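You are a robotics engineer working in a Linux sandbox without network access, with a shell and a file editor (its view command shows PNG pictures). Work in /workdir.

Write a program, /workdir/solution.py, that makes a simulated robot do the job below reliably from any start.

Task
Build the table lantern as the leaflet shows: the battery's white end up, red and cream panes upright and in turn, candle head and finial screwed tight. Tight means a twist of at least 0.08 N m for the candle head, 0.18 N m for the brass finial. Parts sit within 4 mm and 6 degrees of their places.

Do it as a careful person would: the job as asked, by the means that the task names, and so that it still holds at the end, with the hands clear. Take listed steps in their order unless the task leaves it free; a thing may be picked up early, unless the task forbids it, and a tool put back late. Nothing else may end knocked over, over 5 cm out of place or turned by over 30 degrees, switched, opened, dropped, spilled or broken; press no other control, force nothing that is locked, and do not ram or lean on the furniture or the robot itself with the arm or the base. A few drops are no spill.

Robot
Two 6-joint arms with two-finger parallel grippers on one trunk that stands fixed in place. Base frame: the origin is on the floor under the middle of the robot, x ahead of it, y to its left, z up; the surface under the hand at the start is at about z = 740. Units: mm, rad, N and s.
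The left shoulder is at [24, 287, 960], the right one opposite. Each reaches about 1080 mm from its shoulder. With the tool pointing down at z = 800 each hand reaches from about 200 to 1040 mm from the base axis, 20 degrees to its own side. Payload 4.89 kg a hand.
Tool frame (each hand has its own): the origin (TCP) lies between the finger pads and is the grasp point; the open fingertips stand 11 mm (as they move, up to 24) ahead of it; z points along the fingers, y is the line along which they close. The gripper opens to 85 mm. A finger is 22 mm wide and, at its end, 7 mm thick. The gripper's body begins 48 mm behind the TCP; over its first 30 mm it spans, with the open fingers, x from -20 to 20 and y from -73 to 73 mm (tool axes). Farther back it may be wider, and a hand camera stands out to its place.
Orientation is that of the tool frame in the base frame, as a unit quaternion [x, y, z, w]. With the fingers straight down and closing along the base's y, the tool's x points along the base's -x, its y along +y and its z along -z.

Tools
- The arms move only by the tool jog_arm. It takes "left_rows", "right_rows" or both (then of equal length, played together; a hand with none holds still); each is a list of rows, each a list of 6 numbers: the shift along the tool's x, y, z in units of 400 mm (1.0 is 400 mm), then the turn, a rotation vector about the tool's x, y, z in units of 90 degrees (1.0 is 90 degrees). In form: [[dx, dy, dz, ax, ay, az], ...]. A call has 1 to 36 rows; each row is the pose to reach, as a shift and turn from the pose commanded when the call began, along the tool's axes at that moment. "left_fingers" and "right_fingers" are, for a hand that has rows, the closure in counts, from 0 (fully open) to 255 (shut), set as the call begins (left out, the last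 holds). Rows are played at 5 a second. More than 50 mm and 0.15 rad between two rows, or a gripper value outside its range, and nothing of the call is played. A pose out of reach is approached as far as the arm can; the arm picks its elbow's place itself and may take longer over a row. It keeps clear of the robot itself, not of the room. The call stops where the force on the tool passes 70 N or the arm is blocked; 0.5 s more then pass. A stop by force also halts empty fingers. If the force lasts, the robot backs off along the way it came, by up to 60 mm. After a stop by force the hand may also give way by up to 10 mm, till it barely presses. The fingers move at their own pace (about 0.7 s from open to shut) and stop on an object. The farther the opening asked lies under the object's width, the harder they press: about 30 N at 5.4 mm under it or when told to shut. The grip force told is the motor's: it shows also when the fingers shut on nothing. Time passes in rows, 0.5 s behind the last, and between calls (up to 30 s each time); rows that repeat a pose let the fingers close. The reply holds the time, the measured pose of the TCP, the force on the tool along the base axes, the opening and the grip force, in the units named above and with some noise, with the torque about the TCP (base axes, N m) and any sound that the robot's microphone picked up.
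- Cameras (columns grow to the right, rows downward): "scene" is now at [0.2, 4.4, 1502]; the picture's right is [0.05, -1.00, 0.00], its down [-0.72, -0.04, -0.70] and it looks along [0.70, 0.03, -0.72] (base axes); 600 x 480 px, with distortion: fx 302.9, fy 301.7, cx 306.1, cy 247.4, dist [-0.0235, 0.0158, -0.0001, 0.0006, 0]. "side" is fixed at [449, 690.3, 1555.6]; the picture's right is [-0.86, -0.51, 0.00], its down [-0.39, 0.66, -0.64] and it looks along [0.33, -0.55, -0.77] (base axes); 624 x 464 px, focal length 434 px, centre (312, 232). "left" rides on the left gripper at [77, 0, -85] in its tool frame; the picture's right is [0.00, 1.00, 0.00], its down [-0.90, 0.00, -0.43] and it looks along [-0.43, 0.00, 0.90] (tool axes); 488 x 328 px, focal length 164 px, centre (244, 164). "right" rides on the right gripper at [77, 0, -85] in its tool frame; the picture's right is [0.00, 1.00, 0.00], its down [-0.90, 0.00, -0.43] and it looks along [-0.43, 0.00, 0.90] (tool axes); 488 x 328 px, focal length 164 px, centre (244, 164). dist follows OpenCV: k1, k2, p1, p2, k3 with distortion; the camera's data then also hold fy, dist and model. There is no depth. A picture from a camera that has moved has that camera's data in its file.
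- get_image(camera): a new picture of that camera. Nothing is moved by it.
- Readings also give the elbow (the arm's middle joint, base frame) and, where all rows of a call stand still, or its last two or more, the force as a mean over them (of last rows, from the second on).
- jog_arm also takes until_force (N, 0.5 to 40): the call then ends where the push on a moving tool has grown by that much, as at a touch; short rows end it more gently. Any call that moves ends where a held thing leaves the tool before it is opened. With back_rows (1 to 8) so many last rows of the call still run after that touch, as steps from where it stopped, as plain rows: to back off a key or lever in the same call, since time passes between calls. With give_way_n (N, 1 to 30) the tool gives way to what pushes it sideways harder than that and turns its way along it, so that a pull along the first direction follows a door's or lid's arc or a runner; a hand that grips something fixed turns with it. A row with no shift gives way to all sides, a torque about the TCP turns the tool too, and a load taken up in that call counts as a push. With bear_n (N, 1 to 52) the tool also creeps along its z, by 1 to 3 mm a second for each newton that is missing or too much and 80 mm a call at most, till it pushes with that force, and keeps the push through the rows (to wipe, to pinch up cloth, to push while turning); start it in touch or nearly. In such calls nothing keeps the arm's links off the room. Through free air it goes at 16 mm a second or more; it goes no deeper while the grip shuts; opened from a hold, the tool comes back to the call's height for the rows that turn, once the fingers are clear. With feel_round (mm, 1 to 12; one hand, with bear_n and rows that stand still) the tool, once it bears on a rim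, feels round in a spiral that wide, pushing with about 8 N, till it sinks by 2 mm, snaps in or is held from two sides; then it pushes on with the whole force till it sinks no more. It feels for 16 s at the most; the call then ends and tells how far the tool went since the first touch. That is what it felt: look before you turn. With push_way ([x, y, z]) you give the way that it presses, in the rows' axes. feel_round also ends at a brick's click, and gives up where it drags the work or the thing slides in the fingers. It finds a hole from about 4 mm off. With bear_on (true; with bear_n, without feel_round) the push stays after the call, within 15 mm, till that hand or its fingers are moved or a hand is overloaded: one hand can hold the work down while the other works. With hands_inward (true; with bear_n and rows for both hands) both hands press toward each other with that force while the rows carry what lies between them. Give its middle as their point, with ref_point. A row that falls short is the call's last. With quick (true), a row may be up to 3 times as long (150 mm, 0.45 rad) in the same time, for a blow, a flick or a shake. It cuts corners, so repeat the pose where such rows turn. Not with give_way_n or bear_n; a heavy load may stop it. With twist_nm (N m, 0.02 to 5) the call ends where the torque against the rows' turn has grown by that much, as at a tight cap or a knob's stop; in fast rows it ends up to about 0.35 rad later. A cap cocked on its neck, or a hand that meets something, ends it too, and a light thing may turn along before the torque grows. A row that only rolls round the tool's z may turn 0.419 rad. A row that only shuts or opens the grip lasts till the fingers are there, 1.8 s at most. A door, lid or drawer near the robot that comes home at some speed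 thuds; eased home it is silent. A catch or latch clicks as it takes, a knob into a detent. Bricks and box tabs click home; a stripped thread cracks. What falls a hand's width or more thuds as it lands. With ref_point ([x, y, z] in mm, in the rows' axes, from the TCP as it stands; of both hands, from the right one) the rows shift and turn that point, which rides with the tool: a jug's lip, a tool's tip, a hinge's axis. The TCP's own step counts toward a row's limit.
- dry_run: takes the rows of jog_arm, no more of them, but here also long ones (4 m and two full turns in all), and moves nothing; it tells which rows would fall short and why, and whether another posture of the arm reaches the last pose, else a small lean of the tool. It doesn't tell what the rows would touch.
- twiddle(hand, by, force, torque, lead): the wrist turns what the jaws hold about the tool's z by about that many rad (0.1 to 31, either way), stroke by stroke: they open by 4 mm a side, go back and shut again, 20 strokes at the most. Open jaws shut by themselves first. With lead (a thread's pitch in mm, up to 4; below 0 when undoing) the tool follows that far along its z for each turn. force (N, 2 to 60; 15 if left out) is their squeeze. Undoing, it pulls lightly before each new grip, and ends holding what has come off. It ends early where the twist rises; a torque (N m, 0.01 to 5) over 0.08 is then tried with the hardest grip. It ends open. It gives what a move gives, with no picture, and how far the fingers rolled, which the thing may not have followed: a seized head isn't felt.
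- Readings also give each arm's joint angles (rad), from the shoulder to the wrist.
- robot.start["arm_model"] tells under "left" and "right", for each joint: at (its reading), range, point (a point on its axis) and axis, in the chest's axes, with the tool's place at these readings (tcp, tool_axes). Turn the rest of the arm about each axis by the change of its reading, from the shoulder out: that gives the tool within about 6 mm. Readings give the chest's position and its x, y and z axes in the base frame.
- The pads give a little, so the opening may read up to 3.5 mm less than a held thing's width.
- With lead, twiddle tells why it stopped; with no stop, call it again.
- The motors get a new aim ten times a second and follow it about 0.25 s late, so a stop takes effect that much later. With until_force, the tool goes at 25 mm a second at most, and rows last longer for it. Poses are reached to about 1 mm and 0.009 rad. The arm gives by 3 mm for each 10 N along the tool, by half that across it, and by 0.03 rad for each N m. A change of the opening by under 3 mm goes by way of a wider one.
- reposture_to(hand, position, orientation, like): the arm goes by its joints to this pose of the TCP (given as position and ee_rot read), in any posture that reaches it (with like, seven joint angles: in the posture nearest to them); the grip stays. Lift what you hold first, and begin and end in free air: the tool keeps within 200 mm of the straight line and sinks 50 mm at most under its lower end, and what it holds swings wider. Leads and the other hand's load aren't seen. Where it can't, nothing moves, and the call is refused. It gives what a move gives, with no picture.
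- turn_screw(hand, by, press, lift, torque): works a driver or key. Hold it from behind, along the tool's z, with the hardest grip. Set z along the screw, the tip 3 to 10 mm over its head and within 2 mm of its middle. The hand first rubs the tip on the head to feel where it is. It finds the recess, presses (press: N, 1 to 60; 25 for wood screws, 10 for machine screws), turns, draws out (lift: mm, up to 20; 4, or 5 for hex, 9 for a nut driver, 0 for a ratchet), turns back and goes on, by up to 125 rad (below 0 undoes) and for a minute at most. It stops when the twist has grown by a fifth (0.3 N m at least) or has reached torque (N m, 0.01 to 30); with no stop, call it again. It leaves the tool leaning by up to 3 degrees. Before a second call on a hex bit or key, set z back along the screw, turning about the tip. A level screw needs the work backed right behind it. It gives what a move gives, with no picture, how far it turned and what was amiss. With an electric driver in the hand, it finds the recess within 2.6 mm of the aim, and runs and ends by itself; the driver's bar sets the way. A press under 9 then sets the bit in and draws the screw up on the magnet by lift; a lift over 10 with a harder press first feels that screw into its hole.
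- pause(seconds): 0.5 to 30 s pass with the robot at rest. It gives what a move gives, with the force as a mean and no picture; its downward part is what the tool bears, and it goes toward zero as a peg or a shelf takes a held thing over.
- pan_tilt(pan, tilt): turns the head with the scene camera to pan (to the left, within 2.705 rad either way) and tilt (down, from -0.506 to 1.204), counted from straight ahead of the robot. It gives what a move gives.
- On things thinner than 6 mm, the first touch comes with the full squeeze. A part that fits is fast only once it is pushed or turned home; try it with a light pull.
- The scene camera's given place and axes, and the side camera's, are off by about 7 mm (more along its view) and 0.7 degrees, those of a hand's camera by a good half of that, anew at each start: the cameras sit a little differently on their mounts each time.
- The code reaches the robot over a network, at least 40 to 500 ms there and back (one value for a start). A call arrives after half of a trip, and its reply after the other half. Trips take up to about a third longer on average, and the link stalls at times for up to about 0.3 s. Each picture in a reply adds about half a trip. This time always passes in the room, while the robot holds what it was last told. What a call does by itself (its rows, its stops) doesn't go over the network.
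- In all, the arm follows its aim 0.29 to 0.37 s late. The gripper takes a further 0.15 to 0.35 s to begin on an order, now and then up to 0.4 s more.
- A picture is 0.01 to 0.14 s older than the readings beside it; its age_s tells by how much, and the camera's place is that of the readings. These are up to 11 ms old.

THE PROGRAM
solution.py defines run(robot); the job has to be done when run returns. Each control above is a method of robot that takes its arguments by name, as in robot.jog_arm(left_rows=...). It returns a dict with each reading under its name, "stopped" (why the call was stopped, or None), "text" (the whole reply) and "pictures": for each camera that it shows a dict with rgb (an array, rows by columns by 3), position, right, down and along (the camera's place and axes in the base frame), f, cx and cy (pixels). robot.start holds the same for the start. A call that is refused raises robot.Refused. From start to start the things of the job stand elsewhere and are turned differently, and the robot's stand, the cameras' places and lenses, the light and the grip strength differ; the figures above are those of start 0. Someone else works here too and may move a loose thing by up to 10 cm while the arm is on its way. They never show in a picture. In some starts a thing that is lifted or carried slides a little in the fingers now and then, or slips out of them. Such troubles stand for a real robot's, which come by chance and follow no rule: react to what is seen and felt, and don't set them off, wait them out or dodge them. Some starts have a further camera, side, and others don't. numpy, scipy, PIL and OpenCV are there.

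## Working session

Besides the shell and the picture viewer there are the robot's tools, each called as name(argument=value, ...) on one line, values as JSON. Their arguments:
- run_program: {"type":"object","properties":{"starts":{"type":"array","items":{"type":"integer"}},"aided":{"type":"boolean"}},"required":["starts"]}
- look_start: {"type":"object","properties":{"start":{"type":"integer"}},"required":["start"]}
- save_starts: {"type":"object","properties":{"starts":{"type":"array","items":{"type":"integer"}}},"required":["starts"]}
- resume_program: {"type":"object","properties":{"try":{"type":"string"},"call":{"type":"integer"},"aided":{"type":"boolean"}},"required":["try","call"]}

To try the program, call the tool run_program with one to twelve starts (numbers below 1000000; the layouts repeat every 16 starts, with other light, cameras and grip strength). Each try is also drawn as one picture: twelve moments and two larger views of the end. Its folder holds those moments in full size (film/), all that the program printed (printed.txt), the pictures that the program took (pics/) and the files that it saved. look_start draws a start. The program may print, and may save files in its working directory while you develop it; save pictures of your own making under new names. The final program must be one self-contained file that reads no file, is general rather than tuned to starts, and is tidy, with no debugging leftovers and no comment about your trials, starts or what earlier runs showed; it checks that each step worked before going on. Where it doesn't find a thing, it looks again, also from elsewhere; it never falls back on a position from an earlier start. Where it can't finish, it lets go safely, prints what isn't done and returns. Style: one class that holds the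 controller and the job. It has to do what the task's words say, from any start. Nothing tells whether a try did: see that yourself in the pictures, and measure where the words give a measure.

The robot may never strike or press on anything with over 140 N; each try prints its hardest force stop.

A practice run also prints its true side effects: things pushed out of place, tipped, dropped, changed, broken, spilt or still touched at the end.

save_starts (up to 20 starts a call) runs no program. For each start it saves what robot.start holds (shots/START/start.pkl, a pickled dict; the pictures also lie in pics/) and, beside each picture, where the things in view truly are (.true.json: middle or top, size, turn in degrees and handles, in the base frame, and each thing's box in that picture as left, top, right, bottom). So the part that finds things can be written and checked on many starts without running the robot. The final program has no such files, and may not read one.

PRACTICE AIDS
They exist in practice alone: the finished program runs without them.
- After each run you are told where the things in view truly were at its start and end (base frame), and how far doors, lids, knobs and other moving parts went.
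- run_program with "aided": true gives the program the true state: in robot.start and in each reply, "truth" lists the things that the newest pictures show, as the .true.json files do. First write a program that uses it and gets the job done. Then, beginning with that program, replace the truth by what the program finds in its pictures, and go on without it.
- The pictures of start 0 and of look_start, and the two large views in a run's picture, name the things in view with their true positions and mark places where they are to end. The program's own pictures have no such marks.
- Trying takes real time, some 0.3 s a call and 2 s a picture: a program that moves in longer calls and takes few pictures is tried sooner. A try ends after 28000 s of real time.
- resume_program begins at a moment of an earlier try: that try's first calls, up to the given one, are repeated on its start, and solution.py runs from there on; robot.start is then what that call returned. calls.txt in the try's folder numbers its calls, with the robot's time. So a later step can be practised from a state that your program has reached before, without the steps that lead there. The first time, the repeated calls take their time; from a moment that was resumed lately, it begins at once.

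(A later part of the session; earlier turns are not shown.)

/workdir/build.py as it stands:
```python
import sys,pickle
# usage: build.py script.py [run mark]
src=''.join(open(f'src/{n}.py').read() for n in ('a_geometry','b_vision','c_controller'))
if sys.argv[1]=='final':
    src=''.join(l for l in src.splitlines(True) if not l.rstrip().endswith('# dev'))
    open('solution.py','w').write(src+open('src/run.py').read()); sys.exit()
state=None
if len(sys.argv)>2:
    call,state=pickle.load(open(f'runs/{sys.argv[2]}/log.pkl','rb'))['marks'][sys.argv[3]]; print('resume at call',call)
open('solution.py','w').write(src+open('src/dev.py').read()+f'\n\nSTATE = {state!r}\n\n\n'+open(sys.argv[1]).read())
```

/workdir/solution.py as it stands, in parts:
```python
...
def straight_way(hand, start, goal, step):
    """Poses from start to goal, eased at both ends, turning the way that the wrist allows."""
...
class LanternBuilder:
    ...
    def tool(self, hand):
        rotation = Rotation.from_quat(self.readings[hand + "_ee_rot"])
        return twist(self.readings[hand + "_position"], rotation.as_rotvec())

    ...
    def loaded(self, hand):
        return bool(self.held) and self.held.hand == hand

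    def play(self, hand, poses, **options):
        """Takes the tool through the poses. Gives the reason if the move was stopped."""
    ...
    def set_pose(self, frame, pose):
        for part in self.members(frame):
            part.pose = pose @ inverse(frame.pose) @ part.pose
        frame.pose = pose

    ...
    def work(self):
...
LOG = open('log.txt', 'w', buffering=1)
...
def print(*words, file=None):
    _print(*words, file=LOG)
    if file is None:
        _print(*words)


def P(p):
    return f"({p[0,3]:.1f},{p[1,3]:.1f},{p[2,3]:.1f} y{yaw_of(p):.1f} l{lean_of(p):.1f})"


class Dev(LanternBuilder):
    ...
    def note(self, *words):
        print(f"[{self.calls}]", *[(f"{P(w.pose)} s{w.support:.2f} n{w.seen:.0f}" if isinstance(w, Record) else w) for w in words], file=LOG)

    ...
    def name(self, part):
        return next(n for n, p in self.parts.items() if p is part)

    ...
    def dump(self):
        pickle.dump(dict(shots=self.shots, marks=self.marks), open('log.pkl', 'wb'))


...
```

```bash
cd /workdir && sed -n 420,790p src/c_controller.py
```

```text
        if fit.support < (0.65 if part.kind in RACKS else 0.45):
            return False
        self.adopt(part, fit)
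        return True

    def adopt(self, part, fit):
        self.set_pose(part, fit.pose)
        for member, seen in zip(self.members(part), getattr(fit, "members", ())):
            self.note("  in rack", seen, seen.pose[:3, 3] - member.pose[:3, 3])  # dev
            member.missing = seen.support < 0.4 and seen.seen > 20
            if seen.support > 0.55 and seen.seen > 20:
                member.pose = seen.pose

    def remeasure(self, parts, views):
        """Corrects the poses of the large ones among the parts, where the views show them well."""
        for part in parts:
            if not part.frame and MODELS[part.kind].radius > 50:
                fit = self.fit_in_place(part, part.pose, views, 4)
                self.note("  remeasured", part.kind, fit, fit.pose[:2, 3] - part.pose[:2, 3])  # dev
                if fit.support > 0.7 and fit.seen > 100:
                    self.adopt(part, fit)

    def viewpoint(self, hand, target, height, yaw, tilt=0):
        """A pose from which the hand looks along its fingers at the target; None if there is none."""
        pose = shift(*target) @ downward(yaw, tilt) @ shift(z=-height)
        if attainable(hand, pose) and self.room(hand, pose, self.opening(hand), self.obstacles()) > 20:
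            return pose
        return None

    def nearer_hand(self, place):
        return min(HANDS, key=lambda hand: np.linalg.norm(place - SHOULDERS[hand]))

    def look_closely(self, part):
        """Looks at a part from above, with the hand that reaches it best."""
        hand = self.nearer_hand(part.pose[:3, 3])
        height = max(SAFE_HEIGHT, TABLE + self.shape_of(part).height + 60)
        solids, best = self.obstacles(part), None
        heading = posture(hand, part.pose @ downward()).heading
        for yaw in heading + np.array([0, 40, -40, 80, -80, 120, -120, 160, -160]):
            pose = self.reachable(hand, shift(*part.pose[:2, 3], height) @ downward(yaw))
            eye, skin = carry(pose, CAMERA_MOUNT[:3, 3]), carry(part.pose, MODELS[part.kind].skin)
            shown = 1 - np.mean(np.any([hidden(skin, eye, planes, 0) for planes in solids], axis=0))
            score = shown - abs(yaw - heading) / 2000 + min(self.room(hand, pose, 85, solids) - 20, 0)
            if best is None or score > best[0]:
                best = score, pose
        return self.look_from(hand, best[1])

    def circle(self, place, height=SAFE_HEIGHT, radius=35):
        """Views of a place on the table from three sides."""
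        hand, solids, views = self.nearer_hand(place), self.obstacles(), []
        heading = posture(hand, shift(*place) @ downward()).heading
        for yaw in heading + np.array([-115, 0, 115]):
            poses = [self.reachable(hand, shift(*place[:2], height + more) @ downward(yaw) @ shift(x=radius))
                     for more in range(0, 240, 30)]
            rooms = [min(self.room(hand, pose, 85, solids), 25) // 5 for pose in poses]
            views.append(self.look_from(hand, poses[int(np.argmax(rooms))]))
        return views

    def find(self, part):
        """Finds a standing part in the overview, looking again from elsewhere if need be."""
        for offset in SURVEY_OFFSETS:
            if any(offset):
                self.survey(offset)
            for fit in self.candidates(part, self.overview)[:3]:
                self.set_pose(part, fit.pose)
                if MODELS[part.kind].radius > 35 or self.track(part, self.look_closely(part), 5):
                    return
        raise RuntimeError(f"the {part.kind} was not found")

    def add(self, kind):
        part = self.parts[kind] = new_part(kind, np.eye(4), None)
        if kind in RACKS:
            member = RACKS[kind].member
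            for number, seat in enumerate(RACKS[kind].seats):
                self.parts[f"{member} {number}"] = new_part(member, seat, part)
        self.find(part)

    def relocate(self, part):
        """Looks for a rack or the base where it was, and then all over the table."""
        if not self.track(part, self.look_closely(part), 5):
            self.survey()
            self.find(part)

    def fit_freely(self, part, pose, views, seated=False):
        """Fits a part near any pose, or near a seat in which it may lean."""
        shape, solids = LOOSE_MODELS[part.kind], self.obstacles(part)
        roll, sway = 6 * bool(shape.period), 300 / max(shape.height, 50)
        pivot = (0, 0, 0 if seated else shape.height / 2)

        def fitted(pose, *spread):
            return fit_pose(shape, pose, views, freedom(*spread, axes=pose), solids, pivot)

        spread = np.r_[(1.5, 1.5, 0.5) if seated else (4, 4, 5), sway, sway, roll]
        fit = fitted(pose, *spread)
        for scale in (2.5, 1.8):
            other = fitted(fitted(fit.pose, *spread * scale).pose, *spread * 0.6)
            fit = max(fit, other, key=sureness)
        if part.kind == "post":
            fit = max((fitted(fit.pose @ turn("z", angle), 1.5, 1.5, 0.5 if seated else 3, 1, 1, 10)
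                       for angle in range(0, 360, 30)), key=sureness)
        return fit if seated else self.fit_resting(part, fit, views)

    def fit_resting(self, part, fit, views):
        """The fit, laid on the table unless it is better as it leans on something."""
        shape, solids = LOOSE_MODELS[part.kind], self.obstacles(part)
        rest, skin = resting(shape, fit.pose), carry(fit.pose, shape.skin)
        spread = freedom(2.5, 2.5, yaw=3 * (bool(shape.period) or not standing(rest)))
        laid = fit_pose(shape, rest, views, spread, solids, (0, 0, shape.height / 2))
        on_edge = part.kind == "pane" and abs(rest[2, 1]) < 0.5
        propped = clearance(skin, 0, solids) < 8 and skin[:, 2].min() > TABLE - 4
        margin = -0.1 if buried(shape, laid.pose, solids) > 0.05 else 0.04
        return fit if on_edge or propped and sureness(fit) > sureness(laid) + margin else laid

    def loose_fits(self, part, views, seats, hint, reach):
        """Fits of a part that may lie anyhow near a hinted pose or be in one of the seats, best first."""
        self.remeasure(self.others(part), views)
        shape, looks, solids = MODELS[part.kind], part.looks, self.obstacles(part)
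        slender, place = part.kind in ("post", "pane"), middle_of(shape, hint)
        guesses = [hint] + ([] if slender else [fit.pose for fit in self.candidates(part, views)[:2]])
        if looks:
            alike = [other for other in self.others(part) if MODELS[other.kind].height > 90
                     or any(colour in looks[0][0] for colour, _, _ in MODELS[other.kind].colours)]
            masked = [without(view, alike) for view in views]
            top = GRID[self.table > 0][:, :2]
            low, high = np.clip([place[:2] - reach, place[:2] + reach], top.min(axis=0), top.max(axis=0))
            guesses += toppled_candidates(shape, looks, masked, solids, low, high)
        if part.kind in ("battery", "candle head", "finial"):
            guesses += [flipped(shape, pose) for pose in guesses]
        fits = []
        for pose, seated in [(pose, False) for pose in guesses] + [(pose, True) for pose in seats]:
            fit = self.fit_freely(part, pose, views, seated)
            colour = looks_score(looks, fit.pose[None], masked)[0] if looks else 0.5
            if looks and standing(fit.pose) and not slender:
                colour = max(colour, colour_score(shape, fit.pose[None, :3, 3], fit.pose, masked)[0])
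            fit.merit = (sureness(fit) + 0.7 * np.clip(colour, 0, 0.6)
                         + (0.1 if seated else -buried(shape, fit.pose, solids))
                         - 0.3 * (on_grid(self.table, middle_of(shape, fit.pose)) < 40))
            self.note("  loose", part.kind, fit, round(colour, 2), seated, round(fit.merit, 2))  # dev
            fits.append(fit)
        return sorted(fits, key=lambda fit: -fit.merit)

    def search(self, part, seats=()):
        """Finds a loose part, in whatever pose it has come to rest."""
        shape, seats = MODELS[part.kind], [*seats, part.origin.pose]
        hints, tried, offsets = [part.pose], [], SURVEY_OFFSETS[:3]
        part.pose, best = shift(*part.pose[:2, 3]), Record(merit=0.5, pose=None)

        def gap(one, other):
            return np.linalg.norm((middle_of(shape, one) - middle_of(shape, other)) * (1, 1, 0.6))

        while best.merit < 0.72 and len(tried) < 7 and (hints or offsets):
            if hints:
                tried.append(hints.pop(0))
                place = middle_of(shape, tried[-1])
                views = self.circle(place, max(SAFE_HEIGHT, place[2] + shape.height / 2 + 40))
                fits = self.loose_fits(part, views, seats, tried[-1], 320)
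                fit = fits[0]
                if gap(fit.pose, tried[-1]) < 70 and fit.support > 0.55 and fit.merit > best.merit:
                    best = Record(merit=fit.merit, pose=self.top_end(part, fit.pose, views))
            else:
                self.survey(offsets.pop(0))
                fits = self.loose_fits(part, self.overview, [], tried[0], 2000)
            for fit in fits[:2]:
                if fit.merit > 0.5 + 0.3 * sum(gap(fit.pose, old) < 60 for old in tried + hints):
                    hints.append(fit.pose)
        if best.pose is None:
            raise LookupError(f"the {part.kind} was not found")
        part.pose = best.pose
        if np.linalg.norm((part.pose - part.origin.pose)[:3, 3]) < 8 and standing(part.pose):
            part.frame = part.origin.frame
        self.note("FOUND", part.kind, P(part.pose), middle_of(shape, part.pose), round(best.merit, 2), bool(part.frame))  # dev

    def top_end(self, part, pose, views):
        """The pose, turned end for end where the part's shape doesn't tell which end is the top."""
        if part.kind == "pane":
            keep = pose[2, 2] > 0 if abs(pose[2, 2]) > 0.9 else picture_is_upright(pose, views)
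        elif part.kind in ("post", "chimney"):
            toward = unit(SHOULDERS[self.nearer_hand(pose[:3, 3])] - pose[:3, 3])
            keep = pose[:3, 2] @ (toward * (1, 1, 0) + 6 * UP) > 0
        else:
            keep = True
        return pose if keep else flipped(MODELS[part.kind], pose)

    def view_base(self, hand):
        """Views of the base from all round, as far as the hand gets there, and its pose in each."""
        base, views, seen = self.parts["base"], [], []
        heading = posture(hand, base.pose @ downward()).heading
        for yaw, height, tilt in ((0, 230, 0), (-75, 200, 0), (-155, 190, 0), (-90, 110, 0), (-50, 120, 30),
                                  (0, 95, 0), (50, 120, 30), (85, 110, 0), (160, 130, 0), (80, 220, 0)):
            poses = (self.viewpoint(hand, base.pose[:3, 3] + (0, 0, 10), height + more, heading + yaw,
                                    tilt + lean) for lean in (0, 15, 30) for more in (0, 40, 80))
            pose = next((pose for pose in poses if pose is not None), None)
            if pose is not None:
                view, before = self.look_from(hand, pose), base.pose[:3, 3]
                self.track(base, view, 4)
                if np.linalg.norm(base.pose[:3, 3] - before) > 20:
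                    views, seen = [], []
                views.append(view)
                seen.append(base.pose)
        return views, seen

    def calibrate_camera(self, hand):
        """Corrects a hand camera's mounting errors. Tells whether it had views from all round."""
        base = self.parts["base"]
        for _ in range(3):
            views, poses = self.view_base(hand)
            if len(views) < 3:
                return False
            fit = calibrate(MODELS["base"], views, poses, self.obstacles(base))
            self.note("calibrated", hand, len(views), fit.error * (1, 1, 1, 1e3, 1e3, 1e3, 100), np.array([fit.worst, fit.support]))  # dev
            if fit.support > 0.75 and fit.worst > 0.5:
                self.lenses[hand].error = fit.error
                self.set_pose(base, fit.pose)
                return len(views) > 8
            self.relocate(base)
        return False

    def sort_panes(self):
        """The panes in the order in which they are set in: the three red ones, then the cream ones."""
        rack = self.parts["pane rack"]
        self.relocate(rack)
        hand = self.nearer_hand(rack.pose[:3, 3])
        views = [self.look_from(hand, shift(*carry(rack.pose, (0, side, 0))[:2], SAFE_HEIGHT) @ downward())
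                 for side in (0, -70, 70)]
        self.track(rack, views[0])

        def redness(pane):
            face, values = carry(pane.pose, sheet((-22, -8, 8, 22), range(35, 120, 10))), []
            for view in views:
                eye, pixels = camera_of(view)[:3, 3], project(view, face)
                covered = np.any([hidden(face, eye, planes, 2) for planes in self.obstacles(pane)], axis=0)
                slant = np.abs(unit(face - eye) @ pane.pose[:3, 1])
                shown = in_picture(view, pixels) & ~covered & ~behind_gripper(view, face, 3) & (slant > 0.15)
                values += list(sample(colour_maps(view)["red"], pixels[None])[0, shown])
            self.note("  redness", len(values), np.mean(values or [0.3]))  # dev
            return np.mean(values or [0.3])

        panes = self.members(rack)
        red = np.argsort(np.argsort([-redness(pane) for pane in panes])) < 3
        for pane, is_red in zip(panes, red):
            pane.looks = LOOKS["red pane" if is_red else "cream pane"]
        return [panes[k] for k in np.argsort(~red, kind="stable")]

    # ------------------------------------------------------------ picking up

    def comfort(self, hand, pose, opening, solids, rise):
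        """What a pose costs in reach, wrist roll and room, with a rise above it; inf if barred."""
        stance = posture(hand, pose)
        spare = min(stance.spare, posture(hand, shift(z=rise) @ pose).spare)
        if spare < 0 or not attainable(hand, pose) or lean_of(pose) < 100:
            return np.inf
        room = self.room(hand, pose, opening, solids)
        return np.inf if room < 1.5 else (max(0, 25 - spare) + 3 * max(0, 15 - room)
                                          + abs(stance.roll) / 30)

    def plan_grasp(self, part, starts, goals, rise, style=None, yielding=None):
        """The best grasp that takes the part from one of the starts to one of the goals, or None.

        The style lists the grasps to choose from. The fingers may nudge what stands in a yielding rack.
        """
        solids, known, best = self.obstacles(yielding or part), {}, Record(cost=np.inf)

        def cheapest(hand, grasp, poses, rise):
            options = [(np.inf, None)]
            for pose in poses:
                key = hand, grasp.opening, ((pose @ grasp.tool).round(2) + 0.0).tobytes()
                if key not in known:
                    known[key] = self.comfort(hand, pose @ grasp.tool, grasp.opening, solids, rise)
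                options.append((known[key], pose))
                if known[key] < 3 and len(poses) > 30:
                    break
            return min(options, key=lambda option: option[0])

        def open_above(hand, grasp, pose):
            return all(self.room(hand, shift(z=height) @ pose @ grasp.tool, grasp.opening, solids) > 0
                       for height in range(30, 220, 30))

        style = style or (standing_grasps if standing(starts[0]) else toppled_grasps)
        grasps = sorted(style(part.kind, starts[0]), key=lambda one: one.cost)
        for grasp, hand in itertools.product(grasps, HANDS):
            if grasp.cost < best.cost:
                cost, start = cheapest(hand, grasp, starts, GRIPS[part.kind].lift + 5)
                cost += grasp.cost
                if cost < best.cost:
                    cost += cheapest(hand, grasp, goals, rise)[0]
                if cost < best.cost and open_above(hand, grasp, start):
                    best = Record(**{**vars(grasp), "cost": cost}, hand=hand, start=start)
        self.note("plan", part.kind, len(starts), len(goals), best.cost < np.inf and (best.hand, P(best.tool), P(best.start @ best.tool), round(best.cost)))  # dev
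        return best if best.cost < np.inf else None

    def headroom(self, part, grasp):
        """How far above the grasp the fingers are clear of the part."""
        return top_of(part) + 26 - carry(part.pose, grasp.pinch)[2]

    def sight(self, part, view, spread):
        """Checks that the view shows the part where the hand is going, and measures it."""
        before = part.pose[:3, 3]
        if not self.track(part.frame or part, view, spread):
            raise RuntimeError(f"the {part.kind} is not where it was")
        if part.missing:
            part.frame, part.missing = None, False
            raise RuntimeError(f"the {part.kind} is not in its rack")
        if np.linalg.norm(part.pose[:3, 3] - before) > 15:
            raise RuntimeError(f"the {part.kind} has moved")

    def approach(self, part, grasp):
        """Brings the open jaws over a part, measuring it on the way."""
        hand, above, solids = grasp.hand, self.headroom(part, grasp), self.obstacles()

        def over(height):
            return self.reachable(hand, shift(z=height) @ part.pose @ grasp.tool)

        near = max(above + np.arange(0, 200, 15),
                   key=lambda height: min(self.room(hand, over(height), 85, solids), 8))
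        high = max(near + 20, SAFE_HEIGHT - over(0)[2, 3])
        self.sight(part, self.look_from(hand, over(high)), 4)
        self.glide(hand, over(near))
        self.sight(part, self.look(hand), 2)

    def pinch(self, part, grasp):
        """Lowers the jaws round a part and shuts them."""
        hand, pose = grasp.hand, part.pose @ grasp.tool
        self.set_jaws(hand, grasp.opening)
        self.settle(hand, self.reachable(hand, shift(z=self.headroom(part, grasp)) @ pose), tolerance=1.0)
        if self.feel(hand, pose, 6, 4) and self.tool(hand)[2, 3] > pose[2, 3] + 3:
            raise RuntimeError(f"the fingers met something at the {part.kind}")
        self.settle(hand, pose)
        self.set_jaws(hand, 0)
        self.note("  gripped", self.opening(hand), self.readings[hand + "_gripper_force"], self.readings[hand + "_wrist_force"])  # dev
        if not -min(grasp.slack + 1, grasp.width / 2) < self.opening(hand) - grasp.width < grasp.slack:
            raise RuntimeError(f"the {part.kind} was missed")

    def pick(self, part, grasp):
        """Takes a part up. If it slides far in the fingers, it is set back."""
        hand, lift = grasp.hand, GRIPS[part.kind].lift
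        self.approach(part, grasp)
        part.origin = Record(frame=part.frame, pose=part.pose)
        self.pinch(part, grasp)
        pose = inverse(self.tool(hand)) @ part.pose
        pose = shift(y=-carry(pose, grasp.pinch)[1]) @ pose
        self.held = Record(part=part, hand=hand, grasp=grasp, pose=pose, first=pose, width=self.opening(hand))
        part.frame = None
        self.rise(hand, lift, step=8)
        self.measure_held(self.look(hand))
        if self.slid() > self.headroom(part, grasp) / 4:
            self.lower(hand, lift + 3, 4)
            self.release()
            part.frame = part.origin.frame
            self.set_pose(part, part.origin.pose)
            raise RuntimeError(f"the {part.kind} slid in the fingers and was set back")

    def take(self, part, goals, rise):
        """Takes a part up in a grip with which it can come down on a goal from the rise above it."""
        raised = [shift(z=EDGE_GRIP_GAP) @ goal for goal in goals]
        for _ in range(7):
            grasp = standing(part.pose) and self.plan_grasp(part, [part.pose], goals, rise)
            if not grasp and part.kind == "pane":
                grasp = (self.plan_grasp(part, [part.pose], goals, rise, yielding=part.frame) if part.frame
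                         else self.plan_grasp(part, [part.pose], raised, rise, toppled_grasps))
            if grasp:
                self.pick(part, grasp)
                if not part.origin.frame:
                    self.skim(goals[0][:3, 3])
                return
            if not self.rearrange(part, raised, rise):
                self.make_room(part)
            if not part.frame:
                self.search(part)
        raise RuntimeError(f"no hand can take the {part.kind} to its place")

    def spread_out(self, part, pose, places):
```

```bash
cd /workdir && sed -n 912,1300p src/c_controller.py; cat src/run.py
```

```text
        part.pose = shift(*plan.way) @ part.pose

    def backdrop(self, tool):
        """The share of the held part's lower edges that the camera sees against the bare table."""
        shape = MODELS[self.held.part.kind]
        points = carry(tool @ self.held.pose, shape.skin[shape.skin[:, 2] < 20][::3])
        eye = carry(tool, CAMERA_MOUNT[:3, 3])
        behind = eye + (points - eye) * (eye[2] - TABLE - 1) / np.maximum(eye[2] - points[:, 2:], 1)
        covered = [hidden(behind, eye, planes, 6) for planes in self.obstacles()]
        return np.mean((on_grid(self.table, behind) > 0) & ~np.any(covered, axis=0))

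    def measure_held(self, view):
        """Measures the upright part in the fingers: it may have slid down in them, or swung."""
        held, solids = self.held, self.obstacles()
        shape, pose = MODELS[held.part.kind], view.tool @ held.pose
        if not standing(pose):
            return
        slides = np.arange(-2.25, 36, 0.75)
        scores = [height_support(shape, shift(z=-slide) @ pose, view, solids) + 0.12 * (abs(slide) < 2)
                  for slide in slides]
        slide = slides[np.argmax(scores)] * (max(scores) > 0.5)
        pinch, yaw = held.grasp.pinch, 0.4 * bool(shape.period)
        still = freedom(0.25, 0.25, 0.5, 0.12, 0.08, yaw, axes=view.tool)
        swung = freedom(1.5, 0.3, 1.5, 0.3, 3, yaw, axes=view.tool)
        clear = held.grasp.width > 5 and (shape.radius > 50 or self.backdrop(view.tool) > 0.8)
        fits = [fit_pose(shape, shift(z=-slide) @ pose, [view], spread, solids, pinch, spread is swung)
                for spread in ((still, swung) if clear else (still,))]
        fit = fits[int(np.argmax([fit.support - 0.08 * k for k, fit in enumerate(fits)]))]
        change = inverse(view.tool) @ fit.pose  # dev
        self.note("  in hand", slide, round(max(scores), 2), np.array([one.support for one in fits]), "pinch", carry(change, pinch) - carry(held.first, pinch), "foot", change[:3, 3] - held.first[:3, 3], np.degrees(rotvec_of(change @ inverse(held.first))))  # dev
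        if fit.support > 0.4:
            held.pose = inverse(view.tool) @ fit.pose
            self.set_pose(held.part, fit.pose)

    def slid(self):
        """How far the held part has slid in the fingers."""
        held = self.held
        return (carry(held.pose, held.grasp.pinch) - carry(held.first, held.grasp.pinch))[2]

    # ------------------------------------------------------------ setting down

    def like_poses(self, kind, pose):
        return [pose @ turn("z", yaw) for yaw in np.arange(0, 360, MODELS[kind].period or 15)]

    def best_goal(self, goals, rise):
        """Of the goals, the one that suits the hand as it holds the part."""
        held, solids = self.held, self.obstacles()
        hand, self.held = held.hand, None
        costs = [min(self.comfort(hand, tool, held.grasp.opening, solids, rise), 500)
                 - min(posture(hand, tool).spare, 0) + abs(wrap(yaw_of(tool) - yaw_of(self.aim[hand]))) / 60
                 for tool in np.array(goals) @ inverse(held.pose)]
        self.held = held
        return goals[int(np.argmin(costs))]

    def release(self):
        """Opens the jaws and lifts them clear of the part."""
        held, self.held = self.held, None
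        self.set_jaws(held.hand, held.grasp.opening)
        self.rise(held.hand, self.headroom(held.part, held.grasp) + 6)

    def touch_down(self, goals):
        """Lowers the held part until it rests on the table at one of the goals, and gives that."""
        held, goal = self.held, self.best_goal(goals, 20)
        self.travel(held.hand, shift(z=30) @ goal @ inverse(held.pose))
        self.measure_held(self.look(held.hand))
        tool = goal @ inverse(held.pose)
        if not self.feel(held.hand, shift(z=5) @ tool, 4, 3):
            self.lower(held.hand, 40, 3, step=1.2)
        self.note("  put down", P(held.part.pose), self.readings[held.hand + "_wrist_force"])  # dev
        self.set_pose(held.part, resting(MODELS[held.part.kind], held.part.pose))
        return goal

    def put_down(self, goals):
        part = self.held.part
        self.touch_down(goals)
        rest = part.pose
        self.release()
        self.set_pose(part, rest)

    def put_aside(self):
        if self.held:
            self.put_down(self.free_places(self.held.part, self.held.hand))

    def regrip(self):
        """Rests the held pane on the table between loosened jaws, which undoes a slide or a swing."""
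        held, hand = self.held, self.held.hand
        self.touch_down(self.free_places(held.part, hand))
        rest, self.held = held.part.pose, None
        self.set_jaws(hand, held.width + 5)
        self.feel(hand, upright(*rest[:3, 3], yaw_of(rest)) @ held.grasp.tool, 6, 3)
        self.set_jaws(hand, 0)
        held.pose = held.first = inverse(held.grasp.tool)
        self.held = held
        self.rise(hand, 15, step=8)
        view = self.look(hand)
        fit = fit_pose(MODELS["pane"], held.part.pose, [view], freedom(4, 0.2, axes=held.part.pose))
        self.note("  regripped", fit, (inverse(held.part.pose) @ fit.pose)[:3, 3])  # dev
        held.pose = inverse(view.tool) @ fit.pose

    def step_aside(self):
        """Takes the held part beside the base, to where the camera sees both of them well."""
        hand, solids = self.held.hand, self.obstacles()
        places = [self.reachable(hand, shift(*offset) @ self.aim[hand])
                  for radius in (130, 180) for offset in ring(12, radius, 20)]
        places = [pose for pose in places if self.room(hand, pose, self.opening(hand), solids) > 15]

        def merit(pose):
            beside = carry(inverse(pose), self.parts["base"].pose[:3, 3])
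            return self.backdrop(pose) + abs(beside[1]) / 600

        if places:
            self.travel(hand, max(places, key=merit))
            self.take_stock(hand)

    def take_stock(self, hand, spread=2.0):
        """Measures the base and the held part. Tells whether the base is in sight and at its place."""
        view, base = self.look(hand), self.parts["base"]
        before = base.pose[:3, 3]
        shown = self.track(base, view, spread)
        self.measure_held(view)
        return shown and np.linalg.norm(base.pose[:3, 3] - before) < 10

    def set_in(self, seat):
        """Lowers the held part on its seat, trying round about if it meets a rim; gives the seat."""
        base, held = self.parts["base"], self.held
        hand, kind, rule = held.hand, held.part.kind, SEATS[held.part.kind]
        rise, gap = rule.entry - seat[2, 3], EDGE_GRIP_GAP * (held.grasp.width != GRIPS[kind].width)
        goals = self.like_poses(kind, base.pose @ seat @ shift(z=gap))
        seat = inverse(base.pose) @ self.best_goal(goals, rise + 12 - gap) @ shift(z=-gap)

        def tool_over(x, y, height):
            return base.pose @ seat @ shift(x, y, height) @ inverse(held.pose)

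        def height_left():
            return held.part.pose[2, 3] - TABLE - seat[2, 3]

        for attempt, (x, y) in enumerate(PROBES):
            force = rule.force * (1 + attempt / 12)
            if (x, y) == (0, 0):
                if attempt and held.grasp.width < 5:
                    self.regrip()
                elif attempt:
                    self.step_aside()
                for _ in range(3):
                    self.travel(hand, tool_over(0, 0, rise + 32))
                    if self.take_stock(hand):
                        break
            touched = self.feel(hand, tool_over(x, y, rise + 2), 4, 4)
            if not touched:
                self.settle(hand, tool_over(x, y, rise + 2), held.pose[:3, 3])
                first = (inverse(base.pose @ seat) @ held.part.pose)[:3, 3]  # dev
                touched = rise > 20 and self.lower(hand, 9, force, step=1.3)
            if not touched:
                touched = self.lower(hand, height_left() - (gap or -8), force, step=2.5 if rise < 30 else 4)
            self.take_stock(hand, 1)
            self.note("DOWN", kind, attempt, touched, locals().get("first"), (inverse(base.pose @ seat) @ held.part.pose)[:3, 3])  # dev
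            if height_left() < rule.short and (touched or kind == "pane"):
                return seat
            self.rise(hand, max(rise - height_left(), 0) + 8, step=8)
        raise RuntimeError(f"the {kind} does not go into its place")

    def screw(self):
        """Turns the held part until it is tight, and lets it go."""
        held, slid, self.held = self.held, self.slid(), None
        hand, rule = held.hand, SEATS[held.part.kind]
        if slid > 2:
            self.set_jaws(hand, held.grasp.width + 10)
            self.lower(hand, slid, 4)
        for _ in range(5):
            reply = self.call("twiddle", hand=hand, by=25, force=15, torque=rule.twist, lead=rule.lead)
            self.aim[hand], held.part.tight = self.tool(hand), "torque asked for" in reply["text"]
            self.note("  twiddle", self.aim[hand][:3, 3] - self.parts["base"].pose[:3, 3])  # dev
            if held.part.tight:
                break
        self.set_jaws(hand, held.grasp.opening)
        self.rise(hand, self.headroom(held.part, held.grasp) + 6)
        if not held.part.tight:
            raise RuntimeError(f"the {held.part.kind} does not get tight")

    def press_home(self, pane):
        """Presses on a pane that was let go above its seat, and feels whether it has gone down."""
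        top = carry(pane.pose, UP * MODELS["pane"].height)
        hand, pose = self.nearer_hand(top), shift(*top + UP * fingertips(0))
        pose = pose @ downward(posture(hand, pose @ downward()).heading)
        self.travel(hand, shift(z=65) @ pose)
        self.set_jaws(hand, 0)
        self.settle(hand, shift(z=50) @ pose)
        self.feel(hand, pose, 8, 3)
        short = self.tool(hand)[2, 3] - pose[2, 3]
        self.note("  pressed home", short, self.readings[hand + "_wrist_force"])  # dev
        self.rise(hand, 65 - short)
        if short > 3.5:
            pane.pose = shift(z=short) @ pane.pose
            raise RuntimeError("the pane sticks above its seat")

    def seat_of(self, part, seat):
        """The like pose of the seat that the part is in, or None if it isn't there."""
        shape, base = MODELS[part.kind], self.parts["base"]
        poses = self.like_poses(part.kind, seat) if shape.period else [seat]
        points = shape.skin if shape.period else sheet([0], (0, shape.height))
        return next((pose for pose in poses if np.abs(carry(base.pose @ pose, points)
                                                      - carry(part.pose, points)).max() < 3.5), None)

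    def check_seated(self, hand, part):
        """Checks that the hand's camera shows the part where it has just been set in."""
        base, screwed, view = self.parts["base"], bool(SEATS[part.kind].twist), self.look(hand)
        part.frame = base
        self.track(base, view, 5 if screwed else 2)
        part.frame, play = None, 1.5 if screwed else 0.7
        fit = fit_pose(MODELS[part.kind], part.pose, [view], freedom(play, play, 1, 0.3, 0.3, 1),
                       self.obstacles(part))
        self.note("SEATED", part.kind, fit, fit.pose[:3, 3] - part.pose[:3, 3])  # dev
        if fit.support < (0.5 if screwed else 0.68):
            raise RuntimeError(f"the {part.kind} is not seen in its place")

    def install(self, part, seat):
        """Takes a part to its seat on the base, unless it is there already."""
        base, rule = self.parts["base"], SEATS[part.kind]
        if self.held or self.seat_of(part, seat) is None or rule.twist and not part.tight:
            if not self.held:
                self.take(part, self.like_poses(part.kind, base.pose @ seat), rule.entry - seat[2, 3] + 12)
            hand, seat = self.held.hand, self.set_in(seat)
            short = part.pose[2, 3] - TABLE - seat[2, 3]
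            if rule.twist:
                self.screw()
            else:
                self.release()
            part.pose = base.pose @ seat
            self.check_seated(hand, part)
            if part.kind == "pane" and short > 3.5:
                self.press_home(part)
        part.frame, part.pose = base, base.pose @ self.seat_of(part, seat)

    def square_up(self):
        """Measures the roof against the base, and turns it back if tightening has twisted the posts."""
        base, roof = self.parts["base"], self.parts["roof"]
        seat = inverse(base.pose) @ roof.pose
        for attempt in range(3):
            views = self.circle(base.pose[:3, 3], TABLE + 290, 110)
            lower, upper = (fit_pose(MODELS[part.kind], part.pose, views, freedom(2, 2, yaw=2.5),
                                     [planes for other in self.parts.values() if other is not part
                                      for planes in carried_planes(MODELS[other.kind], other.pose)])
                            for part in (base, roof))
            self.set_pose(base, lower.pose)
            error = inverse(base.pose @ seat) @ upper.pose
            self.note("SQUARE", lower, upper, P(error))  # dev
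            turned, shifted = abs(yaw_of(error)), np.hypot(*error[:2, 3])
            if max(turned, shifted) < 2.5 or attempt == 2 and turned < 6 and shifted < 4:
                return
            twisted = Record(kind="roof", pose=upper.pose)
            grasp = self.plan_grasp(roof, [upper.pose], [roof.pose], 5)
            self.travel(grasp.hand, shift(z=70) @ upper.pose @ grasp.tool)
            self.pinch(twisted, grasp)
            self.feel(grasp.hand, roof.pose @ grasp.tool, 12, 1)
            self.set_jaws(grasp.hand, grasp.opening)
            self.rise(grasp.hand, 70)
        raise RuntimeError("the roof does not sit square above the base")

    # ------------------------------------------------------------ the site

    def move(self, part, place):
        """Stands a part at another place on the table."""
        goals = self.like_poses(part.kind, place)
        if not self.held:
            self.take(part, goals, 20)
        hand = self.held.hand
        self.put_down(goals)
        self.sight(part, self.look(hand), 3)

    def make_site(self):
        """Clears a place that both arms reach well, and stands the base there."""
        base = self.parts["base"]
        needs = {"battery": 125, "candle head": 132, "chimney": 140, "finial": 158, "roof": 210}
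        loose = [self.parts[kind] for kind in needs]
        left, right = (away(SHOULDERS[hand]) for hand in HANDS)
        cost = (1.5 * np.maximum(left - 750, 0) + 0.8 * np.maximum(right - 775, 0)
                + 0.02 * away(base.pose[:3, 3]) + 22 * (away(base.pose[:3, 3]) > 4))
        for part in loose:
            cost += (away(part.pose[:3, 3]) < needs[part.kind]) * (70 if part.kind == "roof" else 25)
        cost += 5 * np.maximum(108 - self.free_table(base, *loose), 0)
        cost += 5 * np.maximum(200 - away(self.parts["crown"].pose[:3, 3]), 0)
        site = GRID.reshape(-1, 3)[cost.argmin()]
        self.note("site", site, cost.min(), on_grid(left, site), on_grid(right, site))  # dev
        for part in loose:
            if np.linalg.norm(part.pose[:2, 3] - site[:2]) < needs[part.kind]:
                self.banish(part, site, needs[part.kind] + 20)
        if np.linalg.norm(base.pose[:2, 3] - site[:2]) > 4:
            toward = site - SHOULDERS["right"]
            self.persist(self.move, base, upright(*site, np.degrees(np.arctan2(toward[1], toward[0]))))

    # ------------------------------------------------------------ mishaps

    def persist(self, step, part, place):
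        """Does a step with a part. After a mishap it takes stock and begins the step anew."""
        for attempt in range(ATTEMPTS):
            try:
                if attempt:
                    self.recover(part, [self.parts["base"].pose @ place] if step == self.install else [])
                return step(part, place)
            except RuntimeError as mishap:
                print(f"{mishap}; looking again")
                self.mark(f"mishap {self.calls}")  # dev
        raise RuntimeError(f"the {part.kind} could not be handled")

    def withdraw(self):
        """Opens the empty jaws that are down at the work, and lifts them clear."""
        for hand in HANDS:
            if not self.loaded(hand) and self.opening(hand) < 80:
                self.set_jaws(hand, self.opening(hand) + 14)
            if self.aim[hand][2, 3] < SAFE_HEIGHT + 100:
                height = max(SAFE_HEIGHT - self.aim[hand][2, 3], 40)
                self.glide(hand, self.reachable(hand, shift(z=height) @ self.aim[hand]), step=15)

    def recover(self, part, seats):
        """Finds out where a part is after a mishap. One that is still held is put down first."""
        if self.held and standing(part.pose) and part.kind != "pane":
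            self.put_aside()
        self.withdraw()
        if self.breakage:
            raise LookupError(f"the {part.kind} fell with a crash")
        if part.frame:
            self.relocate(part.frame)
        elif not self.held:
            self.search(part, seats)

    # ------------------------------------------------------------ the whole job

    def prepare(self):
        for hand in HANDS:
            self.rise(hand, max(1120 - self.aim[hand][2, 3], 0), step=40)
        self.survey()
        for kind in ("base", "leaflet", "post rack", "pane rack", "crown", "roof", "block"):
            self.add(kind)
        rough = [hand for hand in HANDS if not self.calibrate_camera(hand)]
        for kind in ("chimney", "candle head", "finial", "battery"):
            self.add(kind)
        self.mark("found")  # dev
        self.make_site()
        for hand in rough:
            self.calibrate_camera(hand)

    def install_all(self, parts, seats):
        for part, seat in zip(parts, seats):
            part.seat = seat
        for part in parts:
            self.persist(self.install, part, part.seat)

    def build(self):
        """Sets the parts in, in the leaflet's order."""
        for kind, height in (("battery", 32.5), ("candle head", 54.3), ("chimney", 26)):
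            self.persist(self.install, self.parts[kind], shift(z=height))
        self.install_all(self.members(self.parts["post rack"]), POST_SEATS)
        self.install_all(self.sort_panes(), PANE_SEATS[::2] + PANE_SEATS[1::2])
        for kind, height in (("crown", 142), ("roof", 160), ("finial", 206)):
            self.persist(self.install, self.parts[kind], shift(z=height))
        self.square_up()

    def let_go(self):
        """Lowers what is still held until it meets something, and leaves it there."""
        if self.held:
            self.lower(self.held.hand, self.held.part.pose[2, 3] - TABLE + 80, 3)
            self.release()

    def finish(self):
        """Puts down whatever is still held, and takes both hands clear."""
        parking = [functools.partial(self.park, hand) for hand in HANDS]
        for step in (self.put_aside, self.let_go, self.withdraw, *parking):
            try:
                step()
            except (RuntimeError, self.robot.Refused) as trouble:
                print(f"While taking the hands clear, {trouble}.")

    def work(self):
        try:
            self.prepare()
            self.build()
            print("The lantern is built.")
        except (RuntimeError, LookupError, self.robot.Refused) as trouble:
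            self.note("TROUBLE", traceback.format_exc())  # dev
            fitted = [part.kind for part in self.parts.values() if part.frame and part.frame.kind == "base"]
            missing = [f"{count - fitted.count(kind)} x {kind}" for kind, count in CONTENTS.items()
                       if fitted.count(kind) < count]
            print(f"Not finished: {trouble}. Not set in: {', '.join(missing) or 'nothing'}.")
        finally:
            self.finish()


def run(robot):
    LanternBuilder(robot).work()
```

```bash
cd /workdir && cat src/dev.py s11.py full.py; cat t48.py
```

```text
import pickle, base64, zlib, traceback, time
np.set_printoptions(suppress=True, linewidth=200, precision=2)


LOG = open('log.txt', 'w', buffering=1)
_print = print


def print(*words, file=None):
    _print(*words, file=LOG)
    if file is None:
        _print(*words)


def P(p):
    return f"({p[0,3]:.1f},{p[1,3]:.1f},{p[2,3]:.1f} y{yaw_of(p):.1f} l{lean_of(p):.1f})"


class Dev(LanternBuilder):
    def __init__(self, robot):
        self.panes = None; self.prepared = False; self.calls = 0; self.shots = []; self.marks = {}
        LanternBuilder.__init__(self, robot)

    def note(self, *words):
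        print(f"[{self.calls}]", *[(f"{P(w.pose)} s{w.support:.2f} n{w.seen:.0f}" if isinstance(w, Record) else w) for w in words], file=LOG)

    def call(self, control, **arguments):
        self.calls += 1
        reply = LanternBuilder.call(self, control, **arguments)
        extra = [l for l in reply['text'].split('\n') if l.strip() and not l.startswith(('left_', 'right_', 'time_s', 'chest', 'head pan', 'left joints', 'right joints', 'truth'))]
        if reply.get('stopped') or control != 'jog_arm' or any('sound' in l.lower() or 'heard' in l.lower() for l in extra):
            self.note('    <', control, ' | '.join(extra).replace('the force on the tool changed by as much as was asked; the commanded pose now lies on the row\'s line, as far along as the tool got', 'touch')[:400])
        return reply

    def look(self, hand):
        self.calls += 1
        reply = self.robot.get_image(camera=hand)
        view = make_view(reply["pictures"][hand], self.lenses[hand], self.opening(hand))
        if self.held and self.held.hand == hand:
            self.set_pose(self.held.part, view.tool @ self.held.pose)
        self.shots.append(dict(truth=reply.get('truth'), call=self.calls, hand=hand, told=view.told, f=view.f, centre=view.centre, opening=self.opening(hand),
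                               error=self.lenses[hand].error.copy(), white=self.lenses[hand].white,
                               held=self.held and (self.name(self.held.part), self.held.hand, self.held.pose.copy()),
                               parts={n: (p.kind, p.pose.copy(), p.frame and self.name(p.frame)) for n, p in self.parts.items()}))
        return view

    def persist(self, step, part, place):
        if step == self.install and part.frame is self.parts["base"]:
            return
        LanternBuilder.persist(self, step, part, place)
        if step == self.install:
            self.mark(self.name(part))

    def sort_panes(self):
        self.panes = self.panes or LanternBuilder.sort_panes(self)
        return self.panes

    def prepare(self):
        if not self.prepared:
            LanternBuilder.prepare(self)
            self.prepared = True
            self.mark("cal")

    def name(self, part):
        return next(n for n, p in self.parts.items() if p is part)

    def mark(self, tag):
        state = {k: v for k, v in vars(self).items() if k not in ('robot', 'readings', 'shots', 'marks', 'overview')}
        self.marks[tag] = (self.calls, base64.b64encode(zlib.compress(pickle.dumps(state))).decode())
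        self.note('MARK', tag, 't', self.readings['time_s'])

    def restore(self, blob):
        vars(self).update(pickle.loads(zlib.decompress(base64.b64decode(blob))))
        self.overview = []
        for part in self.parts.values(): part.missing = getattr(part, 'missing', False)
        self.aim = {hand: self.tool(hand) for hand in HANDS}

    def dump(self):
        pickle.dump(dict(shots=self.shots, marks=self.marks), open('log.pkl', 'wb'))


def run(robot):
    b = Dev(robot)
    if STATE:
        b.restore(STATE)
    try:
        script(b)
        print('DONE', b.calls, 'cpu', round(time.process_time()))
    except Exception:
        print(traceback.format_exc(), file=LOG); print('FAILED', b.calls, traceback.format_exc().strip().split('\n')[-1])
    b.dump()
class Dropper(Dev):
    doomed = low = False

    def skim(self, place):
        name = self.name(self.held.part)
        self.doomed = name in self.victims and self.prepared
        self.low = True
        before = self.aim[self.held.hand][:3, 3]
        try:
            Dev.skim(self, place)
            self.note("skimmed", name, self.aim[self.held.hand][:3, 3] - before)
        finally:
            self.low = False

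    def feel(self, hand, goal, force, step):
        if not (self.doomed and self.low):
            return Dev.feel(self, hand, goal, force, step)
        self.victims.discard(self.name(self.held.part))
        self.doomed = False
        poses = straight_way(hand, self.aim[hand], goal, step)
        cut = int(self.rng.integers(0, len(poses) - 1))
        held, self.held = self.held, None
        self.play(hand, poses[:cut], until_force=force)
        self.note("DROP", self.name(held.part), cut, len(poses), P(self.tool(hand) @ held.pose), P(self.parts["base"].pose))
        self.play(hand, (poses[cut:] + poses[-1:] * 4)[:4], until_force=force, **{hand + "_fingers": int(255 * (1 - (held.width + 7) / 85.5))})
        self.set_pose(held.part, self.tool(hand) @ held.pose)
        raise RuntimeError(f"the {held.part.kind} was dropped on purpose")


def run(robot):
    b = Dropper(robot)
    b.rng = np.random.default_rng(int(abs(robot.start["left_position"][0] * 10 + robot.start["right_position"][1] * 100)) + 5)
    b.victims = {"chimney", "battery", "candle head", "crown", "roof", "finial"}
    try:
        b.work()
        print('DONE', b.calls, 'cpu', round(time.process_time()))
    except Exception:
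        print(traceback.format_exc(), file=LOG); print('FAILED', b.calls, traceback.format_exc().strip().split('\n')[-1])
    b.dump()
def script(b):
    b.work()
from phys import *
class Done(Exception): pass
def trial(case,verbose=False):
    run,kind,n,pose=case; b=state(run,f'{kind} {n-1}'); p=b.parts[f'{kind} {n}']; p.frame=None; p.pose=pose; b.pressed=[]; steps=[]
    if not verbose: b.note=lambda *w: None
    sh=MODELS[kind]
    for nm,q in b.parts.items():
        q.hemmed=False
        if q.kind in ('post','pane'): q.seat=(POST_SEATS if q.kind=='post' else PANE_SEATS[::2]+PANE_SEATS[1::2])[int(nm[-1])]
    seat=(POST_SEATS[n] if kind=='post' else (PANE_SEATS[::2]+PANE_SEATS[1::2])[n])
    def search(part,seats=()):
        if not standing(part.pose) or kind=='pane': part.pose=shift(z=max(0,740-carry(part.pose,sh.skin)[:,2].min()))@part.pose; part.pose=settle_sim(kind,shift(z=1.5)@part.pose,b.obstacles(part),zeta=.45)
        if clearance(carry(part.pose,sh.skin),0,b.obstacles(part))>8: part.pose=resting(sh,part.pose)
        if kind=='post' or abs(part.pose[2,2])>.9: part.pose=b.top_end(part,part.pose,[])
        if verbose: print('  now',P(part.pose))
    def pick(part,grasp):
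        steps.append('pick'); pose=inverse(grasp.tool); b.held=Record(part=part,hand=grasp.hand,grasp=grasp,pose=pose,first=pose,width=grasp.width); part.origin=Record(frame=None,pose=part.pose)
    def put_down(goals):
        steps.append('put'); b.held.part.pose=b.best_goal(goals,20); b.held=None
    def drag(part,plan):
        steps.append('drag'); b.pressed.append(plan.spot); part.pose=shift(*plan.way)@part.pose
        if kind=='pane' and abs(part.pose[2,1])<.1: part.pose=nudged(part.pose,np.r_[0,0,0,np.cross(UP,unit(plan.way))*.3],middle_of(sh,part.pose))
        while clearance(carry(part.pose,sh.skin),0,b.obstacles(part))<0: part.pose=shift(z=2)@part.pose
    def persist(step,part,place):
        if step==b.install: steps.append('in'); part.frame=b.parts['base']; part.pose=part.frame.pose@place
        else: steps.append('move '+part.kind); part.pose=place
    def topple(*a): steps.append('topple')
    b.search,b.pick,b.put_down,b.drag,b.persist,b.skim=search,pick,put_down,drag,persist,lambda *a:None
    if kind=='post' or abs(p.pose[2,2])>.9: p.pose=b.top_end(p,p.pose,[])
    try: b.take(p,b.like_poses(kind,b.parts['base'].pose@seat),SEATS[kind].entry-seat[2,3]+12); res='ok'
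    except (RuntimeError,LookupError) as e: res='FAIL '+str(e)
    return res,steps,b,p
def cases():
    out=[]
    for c in [c for s in (1,2) for c in pickle.load(open(f'v/cases{s}.pkl','rb'))]:
        m=middle_of(MODELS[c[1]],c[3])
        if 735<m[2]<930 and not ((lean_of(c[3])<6 or lean_of(c[3])>174) and m[2]>815): out.append(c)
    return out
def plot(b,p,first,tag):
    c=middle_of(MODELS[p.kind],p.pose); im=np.full((380,380,3),230,np.uint8); sc=.6
    f=lambda q:(np.c_[c[1]-q[:,1],c[0]-q[:,0]]*sc+190).round().astype(np.int32)
    cv2.polylines(im,[cv2.convexHull(f(GRID[b.table>0]))],True,(0,0,0))
    for o in sorted(b.others(p),key=top_of):
        for so in MODELS[o.kind].solids: q=carry(o.pose,so); g=int(max(0,190-(q[:,2].max()-740))); cv2.fillConvexPoly(im,cv2.convexHull(f(q)),(g,g,g) if o.kind!='leaflet' else (200,200,150))
    for pose,col in ((first,(255,0,0)),(p.pose,(0,0,255))):
        q=carry(pose,MODELS[p.kind].skin); cv2.polylines(im,[cv2.convexHull(f(q))],True,col); cv2.circle(im,tuple(map(int,f(q)[q[:,2].argmax()])),3,col,-1)
    cv2.putText(im,f'{tag} z{q[:,2].min()-740:.0f}-{q[:,2].max()-740:.0f} x{c[0]:.0f} y{c[1]:.0f}',(3,14),0,.5,(0,100,0),1); return im
if __name__=='__main__':
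    C=cases(); ks=range(int(sys.argv[1]),len(C),2) if len(sys.argv)<3 else [int(k) for k in sys.argv[2:]][int(sys.argv[1])::2]
    for k in ks:
        t=time.time(); c=C[k]; res,steps,b,p=trial(c)
        skin=carry(p.pose,MODELS[p.kind].skin); near=[n for n,o in b.parts.items() if o is not p and clearance(skin,0,carried_planes(MODELS[o.kind],o.pose))<6]
        if res!='ok': cv2.imwrite(f'v/f{k:03d}.png',plot(b,p,c[3],k))
        print(k,c[1],P(c[3]),round(c[3][2,1],2),res,steps,round(time.time()-t),near if res!='ok' else '',flush=True)
```

```bash
cd /workdir && cat > s12.py <<'EOF'
class Dropper(Dev):
    doomed = False

    def set_in(self, seat):
        self.doomed = self.name(self.held.part) in self.victims
        return Dev.set_in(self, seat)

    def glide(self, hand, *goals, step=40):
        if not (self.doomed and self.loaded(hand)):
            return Dev.glide(self, hand, *goals, step=step)
        self.victims.discard(self.name(self.held.part))
        self.doomed = False
        poses = [self.aim[hand]]
        for goal in goals:
            poses += straight_way(hand, poses[-1], goal, step)
        poses = poses[1:]
        far = [k for k, pose in enumerate(poses) if np.linalg.norm((pose @ self.held.pose - self.parts["base"].pose)[:2, 3]) > 110]
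        cut = int(self.rng.choice(far or [0]))
        held, self.held = self.held, None
        self.play(hand, poses[:cut])
        self.note("DROP", self.name(held.part), cut, len(poses), P(self.tool(hand) @ held.pose), P(self.parts["base"].pose))
        self.play(hand, (poses[cut:] + poses[-1:] * 3)[:3], **{hand + "_fingers": int(255 * (1 - (held.width + 7) / 85.5))})
        self.set_pose(held.part, self.tool(hand) @ held.pose)
        raise RuntimeError(f"the {held.part.kind} was dropped on purpose")


def run(robot):
    b = Dropper(robot)
    b.rng = np.random.default_rng(int(abs(robot.start["left_position"][0] * 10 + robot.start["right_position"][1] * 100)) + 7)
    b.victims = {f"post {b.rng.integers(6)}", f"pane {b.rng.integers(6)}"}
    try:
        b.work()
        print('DONE', b.calls, 'cpu', round(time.process_time()))
    except Exception:
        print(traceback.format_exc(), file=LOG); print('FAILED', b.calls, traceback.format_exc().strip().split('\n')[-1])
    b.dump()
EOF
python3 build.py final; awk 'length>110 {print FILENAME": "FNR": "length": "$0}' solution.py; cat lg.py; cat s10.py | head -50
```

```text
solution.py: 1705: 112:         near = sorted((one for one in self.others(part, base) if one.kind in SEATS and not one.hemmed), key=gap)
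solution.py: 1740: 114:                 ways.append((0.05 * np.linalg.norm(way) + 0.15 * max(far - 660, 0) + 2 * climb - room, way, room))
solution.py: 1761: 114:                         best = Record(cost=cost + effort / 2, hand=hand, pose=pose, spot=spot, way=way, room=room)
import sys,glob,re
# lg.py run : condensed log
for r in sorted(glob.glob(f'/workdir/runs/{sys.argv[1]}*')):
    print('==',r); L=open(r+'/log.txt').read().split('\n'); out=[]
    for l in L:
        m=re.search(r'in hand (\S+) (\S+) \[(.*?)\]',l)
        if m and (abs(float(m[1]))>1.6 or float(m[2])<0.6): out.append(l[:150])
        m=re.search(r'track .* s(\S+) n(\d+) \[\s*(\S+)\s+(\S+)\s*\]',l)
        if m and int(m[2])>0 and (float(m[1])<0.6 or abs(float(m[3]))>6 or abs(float(m[4]))>6): out.append(l)
        m=re.search(r'DOWN .*? (\d+) (True|False)',l)
        if m and m[1]!='0': out.append(l)
        m=re.search(r"SEATED .* s(\S+) n",l)
        if m and float(m[1])<0.8: out.append(l)
        if re.search(r'again|FOUND|SQUARE|Not fin|FAILED|DONE|left the tool|sound|calibrated|park |site |NOTE|blocked|70 N|not done',l): out.append(l[:220])
    print('\n'.join(out))
def script(b):
    rng = np.random.default_rng(0); out = []
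    for hand in HANDS:
        b.rise(hand, max(1120 - b.aim[hand][2, 3], 0), step=40)
    for hand in HANDS:
        b.glide(hand, PARKED[hand])
    for k in range(900):
        hand = HANDS[k % 2]
        while True:
            pose = shift(rng.uniform(500, 900), rng.uniform(-100, 450) * (1 if hand == "left" else -1), rng.uniform(760, 1050)) @ downward(rng.uniform(0, 360), rng.choice([1, 1, -1]) * rng.uniform(20, 78))
            st = posture(hand, pose)
            if st.spare > 0 and abs(st.roll) < 168 and st.joints[:, 2].min() > 805: break
        top = within_reach(hand, shift(z=80) @ pose)
        way = straight_way(hand, b.aim[hand], top, 45) + straight_way(hand, top, pose, 40)
        if len(way) > 36: continue
        steps = [inverse(b.aim[hand]) @ p for p in way]
        rows = [np.r_[s[:3, 3] / 400, rotvec_of(s) / (np.pi / 2)].tolist() for s in steps]
        try:
            text = b.robot.dry_run(**{hand + "_rows": rows})["text"]
        except b.robot.Refused as e:
            text = "REFUSED " + str(e)
        out.append((hand, way, text))
    pickle.dump(out, open("dry.pkl", "wb"))
```

```bash
cd /workdir && sed -n 790,912p src/c_controller.py | head -5; sleep 200; cat /tmp/g0.txt /tmp/g1.txt | sort -n | tr -d "'," | cut -c1-150 | grep -v " ok " ; cat /tmp/g0.txt /tmp/g1.txt | wc -l
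```

```text
    def spread_out(self, part, pose, places):
        """The pose carried to each of the places on the table at which the part would have room."""
        shape, solids = MODELS[part.kind], self.obstacles(part)
        pose = shift(*-middle_of(shape, pose)[:2], -carry(pose, shape.skin)[:, 2].min()) @ pose
        skins = [carry(place @ pose, shape.skin) for place in places]
9 pane (903.8-13.9770.0 y-16.8 l90.0) 0.01 FAIL no hand can take the pane to its place [in in in pick put pick put pick put pick put pick put pick put
44 pane (787.0-90.2769.2 y-30.3 l76.9) -0.01 FAIL no hand can take the pane to its place [pick put pick put pick put pick put pick put pick put pick p
46 pane (900.423.7797.7 y-12.3 l103.1) -0.04 FAIL no hand can take the pane to its place [pick put pick put pick put pick put pick put pick put pick p
64 pane (786.8-36.0770.0 y-12.9 l90.0) 0.0 FAIL no hand can take the pane to its place [pick put pick put pick put pick put pick put pick put pick put
115 pane (723.174.6855.3 y6.8 l75.8) 0.89 FAIL no hand can get at the pane [] 1 [post 1 post 2 post 4 pane 2 chimney]
94
```

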